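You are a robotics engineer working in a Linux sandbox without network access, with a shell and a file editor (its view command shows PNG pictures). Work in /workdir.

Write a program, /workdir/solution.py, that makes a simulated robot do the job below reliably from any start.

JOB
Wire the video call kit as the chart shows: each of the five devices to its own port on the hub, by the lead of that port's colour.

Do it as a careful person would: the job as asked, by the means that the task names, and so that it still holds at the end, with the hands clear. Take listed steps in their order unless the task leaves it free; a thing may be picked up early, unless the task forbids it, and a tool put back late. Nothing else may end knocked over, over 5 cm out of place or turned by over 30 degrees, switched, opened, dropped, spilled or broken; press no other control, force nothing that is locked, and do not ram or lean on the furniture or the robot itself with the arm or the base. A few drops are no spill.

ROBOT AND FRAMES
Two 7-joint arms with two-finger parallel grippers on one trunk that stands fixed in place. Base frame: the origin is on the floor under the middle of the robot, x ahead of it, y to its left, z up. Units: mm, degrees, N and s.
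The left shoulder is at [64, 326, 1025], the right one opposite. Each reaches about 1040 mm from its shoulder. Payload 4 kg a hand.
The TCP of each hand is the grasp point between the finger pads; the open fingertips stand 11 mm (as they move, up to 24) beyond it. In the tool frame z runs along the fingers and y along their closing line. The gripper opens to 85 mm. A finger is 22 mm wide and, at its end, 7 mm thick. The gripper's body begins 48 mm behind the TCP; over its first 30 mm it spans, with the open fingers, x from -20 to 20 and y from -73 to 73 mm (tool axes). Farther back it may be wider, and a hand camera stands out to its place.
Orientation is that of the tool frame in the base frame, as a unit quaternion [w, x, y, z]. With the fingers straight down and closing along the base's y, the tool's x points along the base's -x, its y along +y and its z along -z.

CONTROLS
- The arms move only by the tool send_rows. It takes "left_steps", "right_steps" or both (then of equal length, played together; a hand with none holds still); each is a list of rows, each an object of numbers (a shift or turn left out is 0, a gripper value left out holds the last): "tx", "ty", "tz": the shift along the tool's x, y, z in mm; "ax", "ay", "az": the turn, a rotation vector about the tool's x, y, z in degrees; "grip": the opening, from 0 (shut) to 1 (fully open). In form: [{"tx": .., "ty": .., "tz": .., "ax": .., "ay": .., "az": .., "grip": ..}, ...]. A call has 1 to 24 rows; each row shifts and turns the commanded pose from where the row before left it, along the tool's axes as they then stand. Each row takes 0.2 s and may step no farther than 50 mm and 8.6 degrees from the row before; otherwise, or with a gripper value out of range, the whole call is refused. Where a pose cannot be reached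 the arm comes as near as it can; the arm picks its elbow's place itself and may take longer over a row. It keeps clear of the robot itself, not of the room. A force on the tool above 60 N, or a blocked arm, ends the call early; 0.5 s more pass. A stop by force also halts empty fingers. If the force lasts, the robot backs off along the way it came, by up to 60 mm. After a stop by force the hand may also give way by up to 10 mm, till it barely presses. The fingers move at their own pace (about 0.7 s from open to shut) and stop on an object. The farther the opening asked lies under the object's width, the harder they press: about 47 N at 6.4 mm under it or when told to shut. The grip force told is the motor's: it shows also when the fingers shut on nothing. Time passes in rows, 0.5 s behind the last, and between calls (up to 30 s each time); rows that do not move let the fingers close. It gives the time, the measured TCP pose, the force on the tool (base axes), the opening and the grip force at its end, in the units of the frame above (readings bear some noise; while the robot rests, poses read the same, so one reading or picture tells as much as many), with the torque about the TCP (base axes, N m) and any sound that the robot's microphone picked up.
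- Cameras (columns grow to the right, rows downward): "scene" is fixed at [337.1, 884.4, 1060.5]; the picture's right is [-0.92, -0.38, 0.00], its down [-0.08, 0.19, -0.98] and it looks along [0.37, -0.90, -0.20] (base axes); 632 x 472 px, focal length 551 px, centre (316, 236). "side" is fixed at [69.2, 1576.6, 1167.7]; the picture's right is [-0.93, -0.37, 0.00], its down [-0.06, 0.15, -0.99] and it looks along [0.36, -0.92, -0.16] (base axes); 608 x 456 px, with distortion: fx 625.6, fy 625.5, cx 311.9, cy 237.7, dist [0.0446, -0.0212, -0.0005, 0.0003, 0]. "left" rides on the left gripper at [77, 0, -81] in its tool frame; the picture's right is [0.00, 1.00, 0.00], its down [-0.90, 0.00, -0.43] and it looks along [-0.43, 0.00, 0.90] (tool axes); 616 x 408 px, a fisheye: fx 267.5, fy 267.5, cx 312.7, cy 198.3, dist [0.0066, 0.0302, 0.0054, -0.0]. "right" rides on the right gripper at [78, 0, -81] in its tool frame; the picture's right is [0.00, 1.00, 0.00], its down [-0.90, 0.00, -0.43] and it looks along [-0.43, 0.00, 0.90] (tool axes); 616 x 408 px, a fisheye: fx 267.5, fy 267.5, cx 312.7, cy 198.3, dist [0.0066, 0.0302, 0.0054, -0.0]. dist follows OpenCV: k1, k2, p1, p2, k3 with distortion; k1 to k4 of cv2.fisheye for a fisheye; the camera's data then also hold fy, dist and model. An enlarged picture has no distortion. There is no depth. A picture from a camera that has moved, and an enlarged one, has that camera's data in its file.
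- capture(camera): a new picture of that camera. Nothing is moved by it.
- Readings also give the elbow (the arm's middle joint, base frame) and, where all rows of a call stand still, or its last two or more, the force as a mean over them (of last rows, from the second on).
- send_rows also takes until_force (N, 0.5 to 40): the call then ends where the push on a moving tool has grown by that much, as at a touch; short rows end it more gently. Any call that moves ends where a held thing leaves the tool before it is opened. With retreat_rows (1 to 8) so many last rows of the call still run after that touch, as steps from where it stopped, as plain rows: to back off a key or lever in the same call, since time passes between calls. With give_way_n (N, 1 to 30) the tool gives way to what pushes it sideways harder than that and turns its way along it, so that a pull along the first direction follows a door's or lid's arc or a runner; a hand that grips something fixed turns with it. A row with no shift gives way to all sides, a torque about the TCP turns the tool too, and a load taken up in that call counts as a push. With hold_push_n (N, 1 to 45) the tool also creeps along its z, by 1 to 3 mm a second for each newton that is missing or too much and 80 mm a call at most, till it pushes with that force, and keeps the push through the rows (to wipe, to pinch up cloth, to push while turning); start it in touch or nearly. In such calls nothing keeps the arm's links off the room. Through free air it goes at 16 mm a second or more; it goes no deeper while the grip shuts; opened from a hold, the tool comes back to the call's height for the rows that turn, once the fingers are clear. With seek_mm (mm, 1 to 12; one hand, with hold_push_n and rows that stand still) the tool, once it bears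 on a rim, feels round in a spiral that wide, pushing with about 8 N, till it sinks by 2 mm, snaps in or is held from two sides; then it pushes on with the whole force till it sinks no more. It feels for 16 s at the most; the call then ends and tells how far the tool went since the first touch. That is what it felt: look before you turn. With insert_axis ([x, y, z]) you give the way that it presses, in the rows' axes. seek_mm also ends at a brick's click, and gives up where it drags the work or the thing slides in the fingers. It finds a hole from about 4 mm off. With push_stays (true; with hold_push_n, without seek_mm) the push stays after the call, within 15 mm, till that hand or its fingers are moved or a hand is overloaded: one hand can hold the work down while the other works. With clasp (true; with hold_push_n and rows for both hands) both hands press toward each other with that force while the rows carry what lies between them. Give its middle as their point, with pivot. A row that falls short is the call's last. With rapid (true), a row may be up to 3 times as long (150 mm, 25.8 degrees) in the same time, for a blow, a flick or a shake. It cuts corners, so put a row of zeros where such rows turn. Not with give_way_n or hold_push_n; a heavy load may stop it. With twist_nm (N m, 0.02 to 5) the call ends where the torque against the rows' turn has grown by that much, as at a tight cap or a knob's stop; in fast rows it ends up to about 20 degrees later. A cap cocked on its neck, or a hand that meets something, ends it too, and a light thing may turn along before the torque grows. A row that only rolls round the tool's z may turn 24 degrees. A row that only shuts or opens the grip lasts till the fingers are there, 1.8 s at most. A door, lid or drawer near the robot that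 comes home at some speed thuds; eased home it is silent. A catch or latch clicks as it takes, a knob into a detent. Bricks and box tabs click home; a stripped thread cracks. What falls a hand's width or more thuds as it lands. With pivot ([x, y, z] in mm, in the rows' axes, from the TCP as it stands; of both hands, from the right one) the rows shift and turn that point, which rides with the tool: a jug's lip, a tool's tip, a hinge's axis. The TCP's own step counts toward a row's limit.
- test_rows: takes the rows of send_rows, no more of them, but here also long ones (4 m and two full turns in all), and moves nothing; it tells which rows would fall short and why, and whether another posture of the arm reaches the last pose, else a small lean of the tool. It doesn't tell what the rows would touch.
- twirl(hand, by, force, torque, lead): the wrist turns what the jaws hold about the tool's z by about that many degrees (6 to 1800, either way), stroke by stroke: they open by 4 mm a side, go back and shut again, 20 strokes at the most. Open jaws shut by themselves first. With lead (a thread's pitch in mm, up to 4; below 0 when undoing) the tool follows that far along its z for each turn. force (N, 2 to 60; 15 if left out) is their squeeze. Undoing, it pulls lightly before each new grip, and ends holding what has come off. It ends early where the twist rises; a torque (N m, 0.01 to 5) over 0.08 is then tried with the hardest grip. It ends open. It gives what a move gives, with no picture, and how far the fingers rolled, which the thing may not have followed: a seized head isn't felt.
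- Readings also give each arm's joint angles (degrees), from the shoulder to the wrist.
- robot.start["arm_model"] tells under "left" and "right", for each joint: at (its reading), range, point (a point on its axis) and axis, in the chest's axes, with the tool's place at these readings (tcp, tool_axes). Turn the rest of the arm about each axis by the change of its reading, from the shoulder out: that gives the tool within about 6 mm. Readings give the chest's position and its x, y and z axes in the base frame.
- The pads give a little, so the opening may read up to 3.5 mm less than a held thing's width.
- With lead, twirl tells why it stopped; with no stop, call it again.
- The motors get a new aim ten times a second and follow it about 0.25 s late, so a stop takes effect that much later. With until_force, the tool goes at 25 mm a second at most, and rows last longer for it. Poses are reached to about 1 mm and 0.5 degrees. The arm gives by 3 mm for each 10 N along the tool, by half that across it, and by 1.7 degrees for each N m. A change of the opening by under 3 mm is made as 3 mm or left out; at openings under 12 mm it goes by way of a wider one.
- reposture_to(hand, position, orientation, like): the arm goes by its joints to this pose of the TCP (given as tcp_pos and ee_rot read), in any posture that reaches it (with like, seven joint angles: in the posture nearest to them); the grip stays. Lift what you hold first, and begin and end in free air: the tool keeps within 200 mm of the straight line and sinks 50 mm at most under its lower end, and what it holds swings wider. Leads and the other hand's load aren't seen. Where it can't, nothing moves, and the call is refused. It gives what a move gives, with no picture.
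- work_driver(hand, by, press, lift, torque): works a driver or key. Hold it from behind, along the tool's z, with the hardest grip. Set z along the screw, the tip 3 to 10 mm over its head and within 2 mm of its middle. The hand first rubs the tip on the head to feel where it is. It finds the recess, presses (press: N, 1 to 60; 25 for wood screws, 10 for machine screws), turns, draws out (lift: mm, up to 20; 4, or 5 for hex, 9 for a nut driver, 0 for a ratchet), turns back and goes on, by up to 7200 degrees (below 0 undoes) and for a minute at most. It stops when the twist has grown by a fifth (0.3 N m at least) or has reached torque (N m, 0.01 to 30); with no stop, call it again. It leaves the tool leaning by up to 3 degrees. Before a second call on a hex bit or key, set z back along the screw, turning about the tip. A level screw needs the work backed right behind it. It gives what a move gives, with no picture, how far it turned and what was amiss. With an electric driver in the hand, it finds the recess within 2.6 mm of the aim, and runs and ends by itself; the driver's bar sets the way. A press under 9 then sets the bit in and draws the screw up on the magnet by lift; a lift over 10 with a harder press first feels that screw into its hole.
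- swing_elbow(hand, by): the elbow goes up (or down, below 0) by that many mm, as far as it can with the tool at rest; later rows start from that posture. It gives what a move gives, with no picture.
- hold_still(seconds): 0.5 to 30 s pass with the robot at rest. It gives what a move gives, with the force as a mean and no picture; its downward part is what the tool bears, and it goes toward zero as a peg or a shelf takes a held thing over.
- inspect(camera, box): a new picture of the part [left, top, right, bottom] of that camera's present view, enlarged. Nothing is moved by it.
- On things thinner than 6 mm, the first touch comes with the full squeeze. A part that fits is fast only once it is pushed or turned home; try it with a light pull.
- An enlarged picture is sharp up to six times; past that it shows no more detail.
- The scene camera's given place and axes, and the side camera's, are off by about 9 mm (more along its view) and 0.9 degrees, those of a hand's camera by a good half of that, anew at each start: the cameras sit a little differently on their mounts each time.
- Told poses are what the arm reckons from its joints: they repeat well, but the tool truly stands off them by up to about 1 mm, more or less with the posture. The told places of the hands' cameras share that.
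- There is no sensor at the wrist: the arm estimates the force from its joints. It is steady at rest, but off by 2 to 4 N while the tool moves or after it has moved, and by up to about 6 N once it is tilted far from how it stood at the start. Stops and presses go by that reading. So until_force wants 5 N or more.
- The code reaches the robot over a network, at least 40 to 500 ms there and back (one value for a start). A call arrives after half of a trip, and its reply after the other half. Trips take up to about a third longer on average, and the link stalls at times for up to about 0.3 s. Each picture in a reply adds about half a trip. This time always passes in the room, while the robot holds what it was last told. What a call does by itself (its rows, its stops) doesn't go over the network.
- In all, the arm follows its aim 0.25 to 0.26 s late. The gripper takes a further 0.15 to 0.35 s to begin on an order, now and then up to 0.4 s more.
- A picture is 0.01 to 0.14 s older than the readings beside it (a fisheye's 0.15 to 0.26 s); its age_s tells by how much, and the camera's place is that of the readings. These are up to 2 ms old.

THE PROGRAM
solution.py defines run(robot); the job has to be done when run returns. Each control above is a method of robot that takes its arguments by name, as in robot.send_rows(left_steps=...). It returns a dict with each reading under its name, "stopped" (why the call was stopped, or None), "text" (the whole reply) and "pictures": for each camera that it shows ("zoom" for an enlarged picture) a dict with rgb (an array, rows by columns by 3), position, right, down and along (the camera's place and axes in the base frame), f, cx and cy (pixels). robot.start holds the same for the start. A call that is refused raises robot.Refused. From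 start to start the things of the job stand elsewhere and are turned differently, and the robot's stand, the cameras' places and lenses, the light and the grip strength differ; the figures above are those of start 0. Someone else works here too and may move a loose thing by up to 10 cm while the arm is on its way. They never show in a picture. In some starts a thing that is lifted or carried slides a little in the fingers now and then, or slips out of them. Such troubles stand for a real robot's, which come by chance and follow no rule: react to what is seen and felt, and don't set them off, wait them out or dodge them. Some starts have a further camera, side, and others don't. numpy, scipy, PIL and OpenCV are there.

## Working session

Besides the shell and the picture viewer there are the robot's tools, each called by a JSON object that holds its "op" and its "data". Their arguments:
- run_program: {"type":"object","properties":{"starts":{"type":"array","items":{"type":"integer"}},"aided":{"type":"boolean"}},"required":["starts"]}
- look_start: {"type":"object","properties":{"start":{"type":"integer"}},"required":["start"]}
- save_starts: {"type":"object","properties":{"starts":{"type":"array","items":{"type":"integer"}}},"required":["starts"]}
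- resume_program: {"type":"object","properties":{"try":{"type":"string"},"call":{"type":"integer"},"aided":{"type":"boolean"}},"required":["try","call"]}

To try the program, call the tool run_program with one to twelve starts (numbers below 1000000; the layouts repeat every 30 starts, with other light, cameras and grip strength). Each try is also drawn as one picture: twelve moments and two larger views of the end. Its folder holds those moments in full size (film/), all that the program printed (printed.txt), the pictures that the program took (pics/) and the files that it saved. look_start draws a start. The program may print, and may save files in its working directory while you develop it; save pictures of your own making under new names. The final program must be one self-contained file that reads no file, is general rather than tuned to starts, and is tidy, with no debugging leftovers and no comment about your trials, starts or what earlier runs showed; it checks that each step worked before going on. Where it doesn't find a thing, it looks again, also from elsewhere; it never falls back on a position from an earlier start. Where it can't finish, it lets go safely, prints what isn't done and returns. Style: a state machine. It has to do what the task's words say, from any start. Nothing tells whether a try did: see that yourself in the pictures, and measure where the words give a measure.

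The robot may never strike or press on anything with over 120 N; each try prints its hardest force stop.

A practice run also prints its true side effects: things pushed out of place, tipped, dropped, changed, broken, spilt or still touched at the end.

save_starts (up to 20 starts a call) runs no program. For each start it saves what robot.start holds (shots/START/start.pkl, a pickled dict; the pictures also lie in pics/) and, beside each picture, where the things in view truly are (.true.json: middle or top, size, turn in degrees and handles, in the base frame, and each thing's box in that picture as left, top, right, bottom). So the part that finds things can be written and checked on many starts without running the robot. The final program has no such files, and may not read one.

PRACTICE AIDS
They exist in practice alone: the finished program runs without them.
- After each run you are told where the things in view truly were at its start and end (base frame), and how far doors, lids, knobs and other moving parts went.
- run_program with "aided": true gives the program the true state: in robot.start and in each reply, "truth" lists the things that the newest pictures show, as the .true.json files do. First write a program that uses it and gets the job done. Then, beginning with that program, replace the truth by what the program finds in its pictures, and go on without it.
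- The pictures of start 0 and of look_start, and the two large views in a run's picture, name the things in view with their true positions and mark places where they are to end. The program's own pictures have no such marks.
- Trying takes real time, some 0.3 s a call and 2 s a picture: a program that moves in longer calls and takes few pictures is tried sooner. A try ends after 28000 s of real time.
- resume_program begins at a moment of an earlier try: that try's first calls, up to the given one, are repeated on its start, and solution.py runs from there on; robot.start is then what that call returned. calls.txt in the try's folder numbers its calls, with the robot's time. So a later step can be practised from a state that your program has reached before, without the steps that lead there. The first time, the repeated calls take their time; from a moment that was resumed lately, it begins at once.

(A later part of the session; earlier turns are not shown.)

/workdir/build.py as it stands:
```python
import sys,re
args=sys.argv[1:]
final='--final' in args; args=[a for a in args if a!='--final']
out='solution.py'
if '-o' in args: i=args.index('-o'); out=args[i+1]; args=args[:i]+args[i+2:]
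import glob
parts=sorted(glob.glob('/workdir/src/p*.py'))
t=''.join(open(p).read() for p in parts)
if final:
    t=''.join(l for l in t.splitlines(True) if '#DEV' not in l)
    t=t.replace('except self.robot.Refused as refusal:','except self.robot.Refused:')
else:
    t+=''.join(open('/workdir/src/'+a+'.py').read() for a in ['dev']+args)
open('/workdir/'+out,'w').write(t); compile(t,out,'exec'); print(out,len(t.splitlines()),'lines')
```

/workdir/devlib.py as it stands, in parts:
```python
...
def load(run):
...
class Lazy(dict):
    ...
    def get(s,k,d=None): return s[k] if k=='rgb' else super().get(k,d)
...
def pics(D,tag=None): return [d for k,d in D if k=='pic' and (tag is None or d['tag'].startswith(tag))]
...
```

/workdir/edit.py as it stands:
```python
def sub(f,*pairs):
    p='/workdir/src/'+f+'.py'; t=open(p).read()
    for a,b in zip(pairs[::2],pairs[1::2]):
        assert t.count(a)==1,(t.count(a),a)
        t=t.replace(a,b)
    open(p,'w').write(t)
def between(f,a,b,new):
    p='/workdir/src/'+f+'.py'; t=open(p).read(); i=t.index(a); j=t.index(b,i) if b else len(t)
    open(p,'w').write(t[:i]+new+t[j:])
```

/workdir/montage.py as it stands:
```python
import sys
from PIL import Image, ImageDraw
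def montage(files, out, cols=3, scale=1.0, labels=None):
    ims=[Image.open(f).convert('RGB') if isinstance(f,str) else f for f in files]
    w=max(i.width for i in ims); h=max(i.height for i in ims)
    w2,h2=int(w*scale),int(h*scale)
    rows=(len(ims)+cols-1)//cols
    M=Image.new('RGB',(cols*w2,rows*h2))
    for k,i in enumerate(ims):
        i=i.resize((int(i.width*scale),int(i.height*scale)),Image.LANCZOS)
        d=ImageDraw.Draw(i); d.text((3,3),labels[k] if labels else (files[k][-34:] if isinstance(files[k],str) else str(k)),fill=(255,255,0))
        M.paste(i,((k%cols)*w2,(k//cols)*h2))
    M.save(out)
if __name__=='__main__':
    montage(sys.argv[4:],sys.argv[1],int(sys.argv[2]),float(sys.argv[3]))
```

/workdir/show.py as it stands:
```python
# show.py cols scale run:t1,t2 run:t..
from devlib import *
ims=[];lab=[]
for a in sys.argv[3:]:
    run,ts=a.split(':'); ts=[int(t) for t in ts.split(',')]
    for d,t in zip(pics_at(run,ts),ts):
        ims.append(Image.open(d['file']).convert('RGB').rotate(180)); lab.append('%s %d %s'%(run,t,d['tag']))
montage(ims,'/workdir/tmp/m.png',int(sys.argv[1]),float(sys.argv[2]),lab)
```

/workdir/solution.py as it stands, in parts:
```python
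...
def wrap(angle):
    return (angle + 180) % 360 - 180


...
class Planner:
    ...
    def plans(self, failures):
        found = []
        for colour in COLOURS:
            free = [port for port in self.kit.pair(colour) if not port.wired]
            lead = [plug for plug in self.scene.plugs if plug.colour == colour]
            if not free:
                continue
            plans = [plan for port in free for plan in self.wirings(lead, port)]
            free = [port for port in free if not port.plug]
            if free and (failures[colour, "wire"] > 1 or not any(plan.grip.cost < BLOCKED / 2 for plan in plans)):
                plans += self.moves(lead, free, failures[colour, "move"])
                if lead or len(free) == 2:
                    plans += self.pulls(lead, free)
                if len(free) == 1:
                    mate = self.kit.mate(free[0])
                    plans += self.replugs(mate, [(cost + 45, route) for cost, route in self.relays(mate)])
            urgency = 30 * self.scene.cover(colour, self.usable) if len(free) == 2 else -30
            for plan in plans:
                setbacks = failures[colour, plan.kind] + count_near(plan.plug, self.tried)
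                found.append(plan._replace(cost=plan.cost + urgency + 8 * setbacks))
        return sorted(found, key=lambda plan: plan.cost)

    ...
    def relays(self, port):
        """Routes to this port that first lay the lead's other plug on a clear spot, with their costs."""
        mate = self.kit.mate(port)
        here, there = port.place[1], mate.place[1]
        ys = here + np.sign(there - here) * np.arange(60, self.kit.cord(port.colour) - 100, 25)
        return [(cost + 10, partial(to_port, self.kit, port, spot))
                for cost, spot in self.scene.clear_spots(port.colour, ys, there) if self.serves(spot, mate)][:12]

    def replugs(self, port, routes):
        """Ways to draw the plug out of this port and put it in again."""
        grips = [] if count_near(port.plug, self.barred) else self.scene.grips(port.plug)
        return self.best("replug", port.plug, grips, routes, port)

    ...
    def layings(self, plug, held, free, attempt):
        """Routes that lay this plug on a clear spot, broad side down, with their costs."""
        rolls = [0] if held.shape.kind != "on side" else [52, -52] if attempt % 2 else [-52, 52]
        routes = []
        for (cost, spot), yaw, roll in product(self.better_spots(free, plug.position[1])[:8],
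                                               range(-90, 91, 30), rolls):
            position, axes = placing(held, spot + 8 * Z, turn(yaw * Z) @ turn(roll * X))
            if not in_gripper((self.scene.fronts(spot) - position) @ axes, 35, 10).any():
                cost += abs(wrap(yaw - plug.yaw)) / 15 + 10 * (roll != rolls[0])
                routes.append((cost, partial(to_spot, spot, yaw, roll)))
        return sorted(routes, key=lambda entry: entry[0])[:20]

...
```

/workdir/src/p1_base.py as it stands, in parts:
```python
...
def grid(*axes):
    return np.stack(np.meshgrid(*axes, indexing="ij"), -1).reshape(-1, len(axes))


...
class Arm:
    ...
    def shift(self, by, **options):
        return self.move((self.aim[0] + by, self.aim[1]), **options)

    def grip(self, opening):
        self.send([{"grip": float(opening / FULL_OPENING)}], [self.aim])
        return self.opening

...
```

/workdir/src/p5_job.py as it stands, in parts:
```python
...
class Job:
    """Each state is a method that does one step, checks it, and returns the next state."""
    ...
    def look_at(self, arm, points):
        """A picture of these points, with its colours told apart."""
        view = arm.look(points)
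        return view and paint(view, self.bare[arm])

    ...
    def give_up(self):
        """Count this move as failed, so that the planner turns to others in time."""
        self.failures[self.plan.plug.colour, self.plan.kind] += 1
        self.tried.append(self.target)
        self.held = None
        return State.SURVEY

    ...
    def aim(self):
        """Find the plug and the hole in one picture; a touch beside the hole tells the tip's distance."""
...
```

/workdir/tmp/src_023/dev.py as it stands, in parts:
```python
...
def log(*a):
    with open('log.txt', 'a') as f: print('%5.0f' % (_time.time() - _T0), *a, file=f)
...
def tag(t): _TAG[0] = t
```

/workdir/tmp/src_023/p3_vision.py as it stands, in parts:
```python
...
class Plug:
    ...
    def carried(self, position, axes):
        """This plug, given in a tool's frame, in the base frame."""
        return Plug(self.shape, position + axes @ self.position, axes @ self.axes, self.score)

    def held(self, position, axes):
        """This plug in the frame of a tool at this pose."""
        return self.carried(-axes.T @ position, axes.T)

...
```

View /workdir/tmp/m.png

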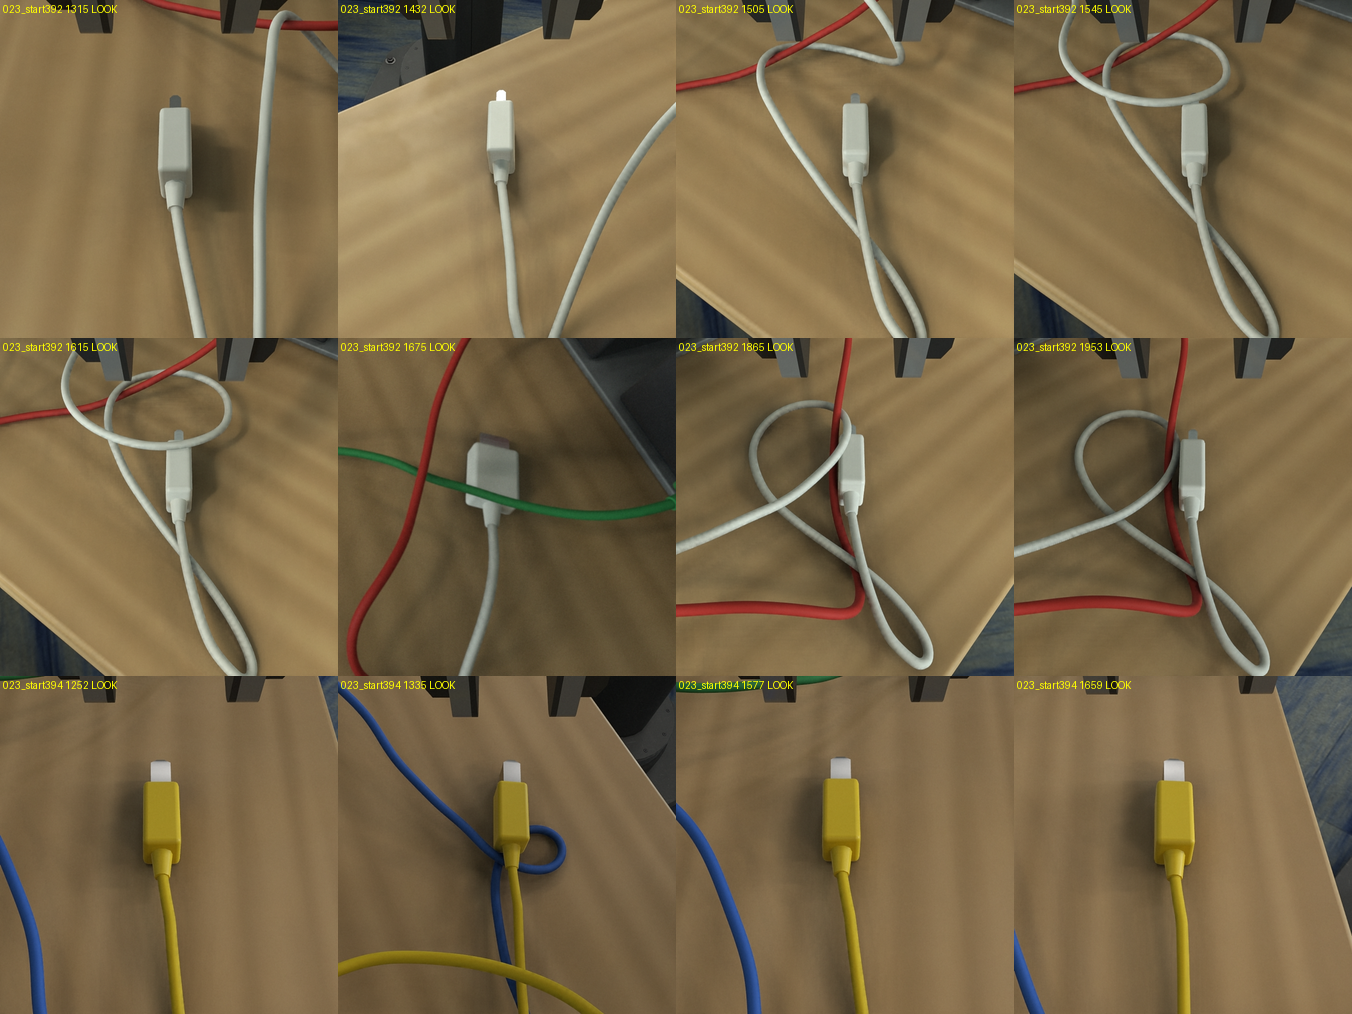

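```bash
cd /workdir && ./py mkresume.py 023_start394 1190 && cat > src/x_onside.py <<'EOF'


def snapshot(job, arm, centre):
    tag("FILM"); job.look_at(arm, centre + grid([-70, 70], [-70, 70], [0, 30]))


def let_go(self):
    arm = self.plan.arm
    height = self.held.carried(*arm.pose).position[2] - self.kit.table
    arm.shift(-(height + 4) * Z, step=3, until_force=6)
    arm.shift(Z)
    centre = self.held.carried(*arm.pose).position
    snapshot(self, arm, centre)
    arm.grip(self.held.shape.width + 10)
    snapshot(self, arm, centre)
    arm.shift(-20 * arm.aim[1][:, 2], step=12)
    snapshot(self, arm, centre)
    arm.shift(-40 * arm.aim[1][:, 2], step=12)
    snapshot(self, arm, centre)
    return self.give_up()


Job.let_go = let_go
MOST_MOVES = 5
EOF
python3 build.py x_resume x_onside
```

```text
call ['405', '1080.6', 's', 'send_rows'] wired [False, np.True_, np.True_, np.True_, False, np.True_, np.True_, False, np.True_, np.True_]
solution.py 1782 lines
```

{"op": "resume_program", "data": {"try": "023_start394", "call": 405, "aided": true}}

```text
start 394: the program ran to its end; ended at 1406 s after 134 calls; force stops 0; side effects: none; picture: runs/025_start394/film.png
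truly, at the start (base frame, mm): blue lead middle [598.0, 329.0, 742.0]; blue plug middle [640.0, 460.0, 745.0], turned -27.0 degrees; blue plug middle [679.0, 439.0, 745.0], turned -27.0 degrees; yellow lead middle [595.0, -201.0, 743.0]; yellow plug middle [540.0, -109.0, 747.0], turned 19.0 degrees; yellow plug middle [582.0, -96.0, 747.0], turned 19.0 degrees; green lead middle [563.0, 3.0, 743.0]; green plug middle [528.0, 118.0, 747.0], turned 6.0 degrees; green plug middle [572.0, 123.0, 747.0], turned 6.0 degrees; red lead middle [510.0, 269.0, 742.0]; red plug middle [523.0, 393.0, 746.0], turned -16.0 degrees; red plug middle [565.0, 381.0, 746.0], turned -16.0 degrees; white lead middle [572.0, -151.0, 747.0]; white plug middle [640.0, -13.0, 746.0], turned -30.0 degrees; white plug middle [678.0, -35.0, 746.0], turned -31.0 degrees
truly, at the end (base frame, mm): blue lead middle [603.0, 350.0, 759.0]; blue plug middle [689.0, 204.0, 782.0], turned -92.0 degrees; blue plug middle [689.0, 498.0, 782.0], turned -86.0 degrees; yellow lead middle [585.0, 392.0, 759.0]; yellow plug middle [544.0, 288.0, 748.0], turned 164.0 degrees; yellow plug middle [692.0, 368.0, 782.0], turned -91.0 degrees; green lead middle [586.0, 60.0, 761.0]; green plug middle [691.0, 159.0, 782.0], turned -89.0 degrees; green plug middle [691.0, -40.0, 782.0], turned -90.0 degrees; red lead middle [639.0, -51.0, 765.0]; red plug middle [692.0, 71.0, 782.0], turned -89.0 degrees; red plug middle [692.0, -158.0, 782.0], turned -90.0 degrees; white lead middle [521.0, -66.0, 739.0]; white plug middle [642.0, -13.0, 746.0], turned -85.0 degrees; white plug middle [680.0, -35.0, 746.0], turned -44.0 degrees
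Not done: 1 of the yellow lead's plugs are not in their ports.
Not done: 2 of the white lead's plugs are not in their ports.
```

```bash
cd /workdir && ./py mv.py -a 025_start394; grep " pic .* FILM" runs/025_start394/log.txt | awk '{printf "%s ",$1}'; ./py - <<'EOF'
from devlib import *
D=load('025_start394'); P=[d for d in pics(D) if d['tag']=='FILM' and 'file' in d]
ims=[Image.open(d['file']).convert('RGB').rotate(180) for d in P][:16]
montage(ims,'/workdir/tmp/m.png',4,0.5,[str(d['n']) for d in P][:16])
for d in P:
    print(d['n'],[(t['name'],t.get('middle'),t.get('turn')) for t in (d['truth'] or []) if 'yellow plug' in t['name']])
EOF
```

```text
##### 025_start394 
  1026 l yellow [563 216] -> 247 c(z8 p1 side) | 
  1042 pull l yellow cord [561 260] [560 260] [0 -1] 49] cord749. w2.0 | 
  1124 pull l yellow cord [562 311] [580 186] [0 -1] 42] cord748.3 w2.0 | 
  1213 l yellow [580 202] -> 247 c(z9 p0 side) | 
  1228 move l yellow on side [579 198] [560 248] -30 -52] c(z11 p-0 side) w14.0 | 
1085 1089 1091 1093 1180 1183 1185 1187 1277 1281 1285 1290 12 [('yellow plug', None, None), ('yellow plug', None, None)]
13 [('yellow plug', None, None), ('yellow plug', None, None)]
14 [('yellow plug', None, None), ('yellow plug', None, None)]
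15 [('yellow plug', None, None), ('yellow plug', None, None)]
26 [('yellow plug', None, None), ('yellow plug', None, None)]
27 [('yellow plug', None, None), ('yellow plug', None, None)]
28 [('yellow plug', None, None), ('yellow plug', None, None)]
29 [('yellow plug', None, None), ('yellow plug', None, None)]
43 [('yellow plug', None, None), ('yellow plug', None, None)]
44 [('yellow plug', None, None), ('yellow plug', None, None)]
45 [('yellow plug', None, None), ('yellow plug', None, None)]
46 [('yellow plug', None, None), ('yellow plug', None, None)]
```

View /workdir/tmp/m.png

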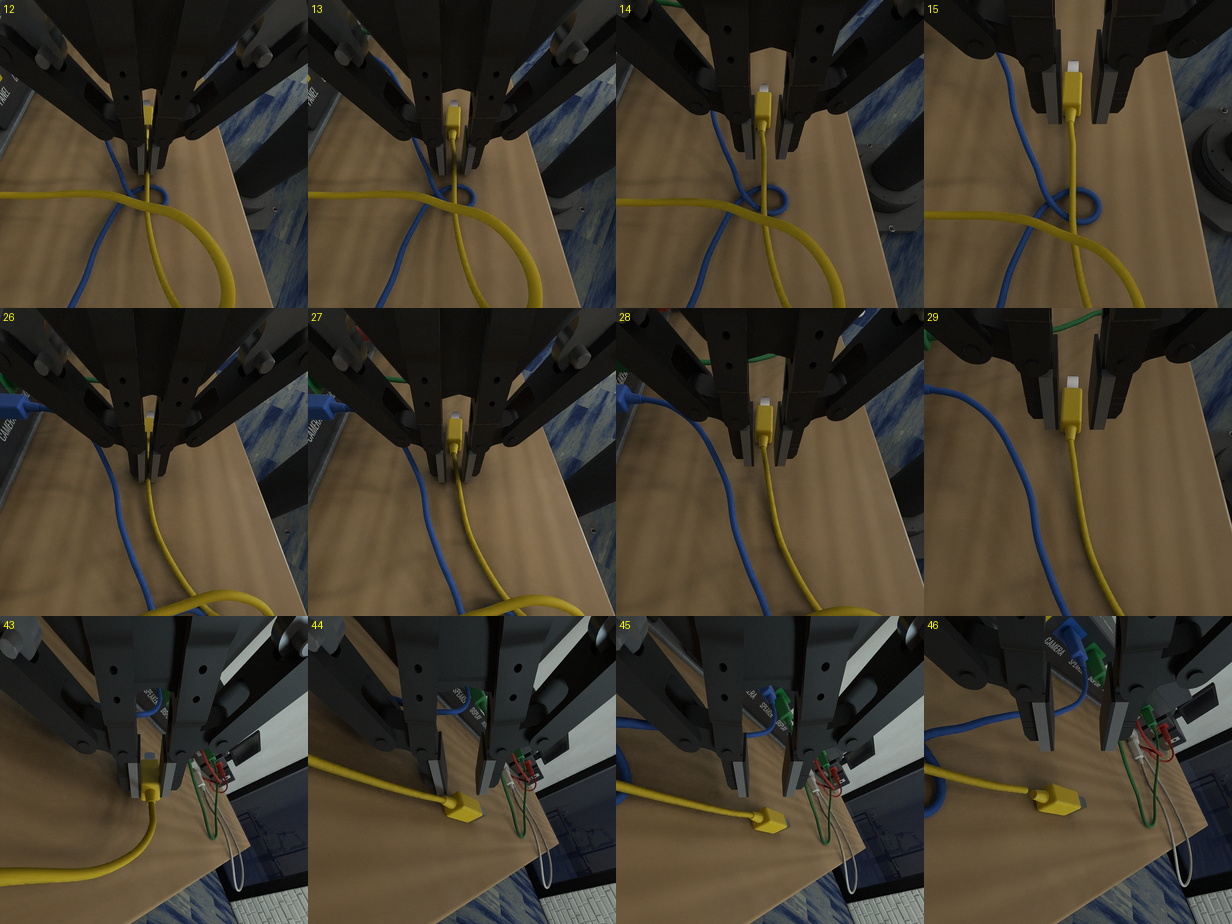

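```bash
cd /workdir && cat > st3.py <<'EOF'
import glob,re,collections
C=collections.Counter()
for f in sorted(glob.glob('runs/01[6-9]*/log.txt')+glob.glob('runs/02[2-9]*/log.txt')+glob.glob('runs/0[3-9]*/log.txt')):
    plans=[];lastk=None;scene=[];pend=None
    for l in open(f):
        w=l.replace('np.float64','').split()
        if len(w)<2: continue
        k=w[1]
        if k=='==' and w[2]=='SURVEY': scene=[]
        if k=='plug': scene.append((w[2],'side' if w[3]=='on' else 'flat'))
        if k=='plan' and lastk!='plan':
            before=[s for c,s in scene if c==w[4]]
            cur=dict(kind=w[2],col=w[4],side='on side' in l,relay='array' in l.split('->')[1],done=False,scene=list(scene),close=None,t=w[0],before=before,l=l); plans.append(cur)
        elif plans:
            if k=='SEAT' or (k=='==' and w[2]=='LET_GO'): plans[-1]['done']=k
            if k=='close' : plans[-1]['close']='side' if 'on side' in l else 'flat'
        if k not in('.','pic'): lastk=k
    for i,p in enumerate(plans):
        if not p['done'] or p['col']=='red' or (p['kind'] in('wire','replug') and not (p['relay'] and p['done']=='SEAT')): continue
        nxt=next((q for q in plans[i+1:] if q['col']==p['col']),None)
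        if not nxt: continue
        res=nxt['close'] or ('side' if 'side' in nxt['before'] else 'flat' if nxt['before'] else 'none')
        key=p['kind']+(' side' if p['side'] or (p['kind']=='pull' and 'side' in p['before']) else '')
        C[key,p['col'],res]+=1
        if p['kind']=='move' and p['side']: print(f[5:17],p['t'],p['col'],re.sub(r'\s+',' ',p['l'].split('side')[1])[:75],res)
for key in sorted({k[0] for k in C}): print(key,{k[1:]:v for k,v in sorted(C.items()) if k[0]==key})
EOF
./py st3.py
```

```text
016_start330 2690 white  [609. 16.] -> None [array([579., 16.]), 30, 52] grip 4.7 cost 15.9  flat
016_start340 772 yellow  [559. 330.] -> None [array([560., 230.]), -30, -52] grip 0.9 cost 2.7  side
016_start340 964 yellow  [567. 216.] -> None [array([580., 267.]), -90, 52] grip 3.6 cost 9.9  flat
016_start343 1630 green  [634. -46.] -> None [array([619., -96.]), 0, -52] grip 4.1 cost 7.7  flat
019_start380 770 yellow  [519. 132.] -> None [array([560., 107.]), -30, -52] grip 0.3 cost 4.1  flat
023_start389 269 yellow  [576. 315.] -> None [array([560., 390.]), 60, -52] grip 9.8 cost 9.1  side
023_start392 1420 white  [ 544. -295.] -> None [array([ 579., -245.]), 30, 52] grip 0.1 cost 45.0  side
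023_start392 1936 white  [ 569. -142.] -> None [array([ 579., -341.]), -60, 52] grip 0.1 cost 12.2  flat
023_start394 1240 yellow  [561. 212.] -> None [array([560., 262.]), -30, -52] grip 0.1 cost 3.6  side
023_start394 1319 yellow  [565. 337.] -> None [array([560., 237.]), -90, 52] grip 13.0 cost 19.4  side
023_start394 1565 yellow  [577. 200.] -> None [array([560., 225.]), -30, -52] grip 0.1 cost 18.4  side
023_start394 1640 yellow  [541. 247.] -> None [array([580., 197.]), -90, 52] grip 0.1 cost 22.4  flat
023_start401 290 green  [538. 60.] -> None [array([560., 135.]), 90, -52] grip 0.1 cost -2.1  side
move {('white', 'flat'): 5, ('yellow', 'flat'): 5}
move side {('green', 'flat'): 1, ('green', 'side'): 1, ('white', 'flat'): 2, ('white', 'side'): 1, ('yellow', 'flat'): 3, ('yellow', 'side'): 5}
pull {('blue', 'flat'): 1, ('blue', 'side'): 1, ('green', 'flat'): 10, ('green', 'side'): 1, ('white', 'flat'): 18, ('white', 'side'): 2, ('yellow', 'flat'): 5, ('yellow', 'side'): 2}
pull side {('blue', 'flat'): 3, ('green', 'flat'): 1, ('white', 'flat'): 3, ('white', 'side'): 6, ('yellow', 'flat'): 5, ('yellow', 'side'): 5}
replug {('blue', 'flat'): 1, ('yellow', 'side'): 1}
wire {('blue', 'flat'): 24, ('blue', 'side'): 1, ('green', 'flat'): 3, ('green', 'side'): 1, ('white', 'flat'): 24, ('white', 'side'): 1, ('yellow', 'flat'): 28, ('yellow', 'side'): 7}
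```

```bash
cd /workdir && W=170 ./dl 023_start394 2741 2850 | grep -vE "jump|SURVEY"; W=170 ./dl 023_start392 484 493 | grep -E "close|grip|touch";  ./py show.py 4 0.55 023_start394:2749,2752,2795,2836 023_start392:486,487 023_start402:2352,2354
```

```text
 2741 == CHOOSE
 2741 == LOOK
 2749  rows 3 l [435 104 919] F [-1 1 -0] w 26 J [-3 44 -67 97 48 75 25] 
 2751  rows 3 l [544 84 877] F [-2 0 0] w 26 J [2 55 -60 78 54 79 35] 
 2752 close flat [550 101 753] yaw 77 pitch -30 roll 9 [[0.42, 0.48], [0.3, 0.32]]
 2753  rows 5 l [539 74 1040] F [-1 0 -1] w 25 J [6 46 -64 60 47 98 44] 
 2787 == CHOOSE
 2787 == LOOK
 2795  rows 3 l [439 106 921] F [-1 1 -0] w 25 J [-4 44 -67 95 47 76 27] 
 2797  rows 3 l [547 84 877] F [-1 0 0] w 26 J [2 56 -61 76 53 80 37] 
 2798 close flat [551 101 752] yaw 76 pitch -31 roll 8 [[0.4, 0.47], [0.38, 0.34]]
 2799  rows 5 l [543 74 1040] F [-0 1 -1] w 25 J [7 47 -63 58 46 99 46] 
 2827 == CHOOSE
 2828 == LOOK
 2836  rows 3 l [441 101 921] F [-1 1 -1] w 26 J [-2 46 -67 93 47 79 27] 
 2837  rows 3 l [549 80 875] F [-1 -0 -1] w 26 J [4 58 -60 73 53 82 37] 
 2838 close flat [551 98 753] yaw 77 pitch -24 roll 9 [[0.31, 0.35], [0.36, 0.34]]
 2839  rows 5 l [548 68 1040] F [-1 0 0] w 25 J [10 49 -62 53 48 102 47] 
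 487 close round [551 -27 743] yaw -40 pitch -0 roll 2 [[1.0, 0.99]]
 487 grip 17 [-1 -0 25] tilt 15 lean 5 cost 10.4
 491 touch True short 9.9
```

View /workdir/tmp/m.png

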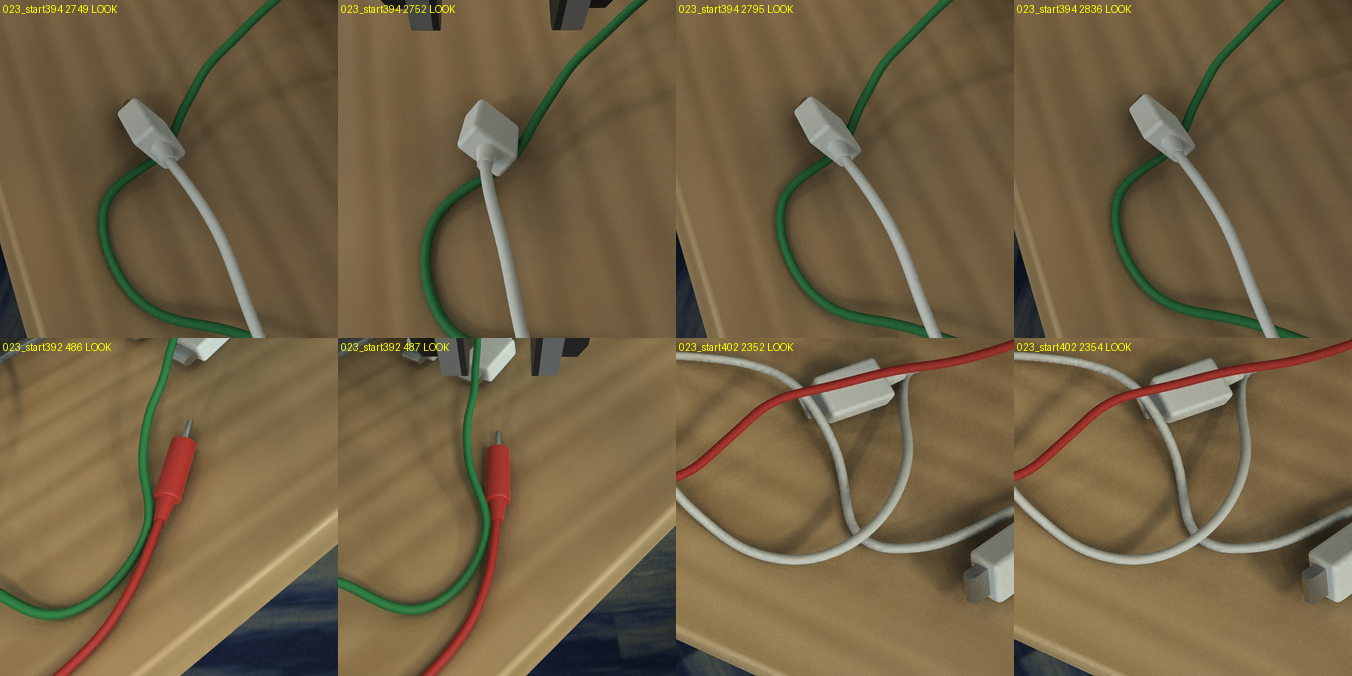

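```bash
cd /workdir && ./py - <<'EOF'
from edit import *
sub('p4_plan',
'''                    plans += self.replugs(mate, [(cost + 45, route) for cost, route in self.relays(mate)])
''','''                    bother = 25 if any(plug.shape.kind == "on side" for plug in lead) else 45
                    plans += self.replugs(mate, [(cost + bother, route) for cost, route in self.relays(mate)])
''',
'''        """Routes that lay this plug on a clear spot, broad side down, with their costs."""
''','''        """Routes that lay this plug on a clear spot, broad side down, with their costs.

        A plug that is turned out of line with its cord springs back instead of toppling.
        """
''',
'''abs(wrap(yaw - plug.yaw)) / 15 + 10 * (roll != rolls[0])''','''abs(wrap(yaw - plug.yaw)) / (4 if roll else 15) + 10 * (roll != rolls[0])''')
sub('p5_job','> 2800:','> 4500:')
EOF
python3 build.py && cp solution.py tmp/solution_026.py
```

```text
solution.py 1744 lines
```

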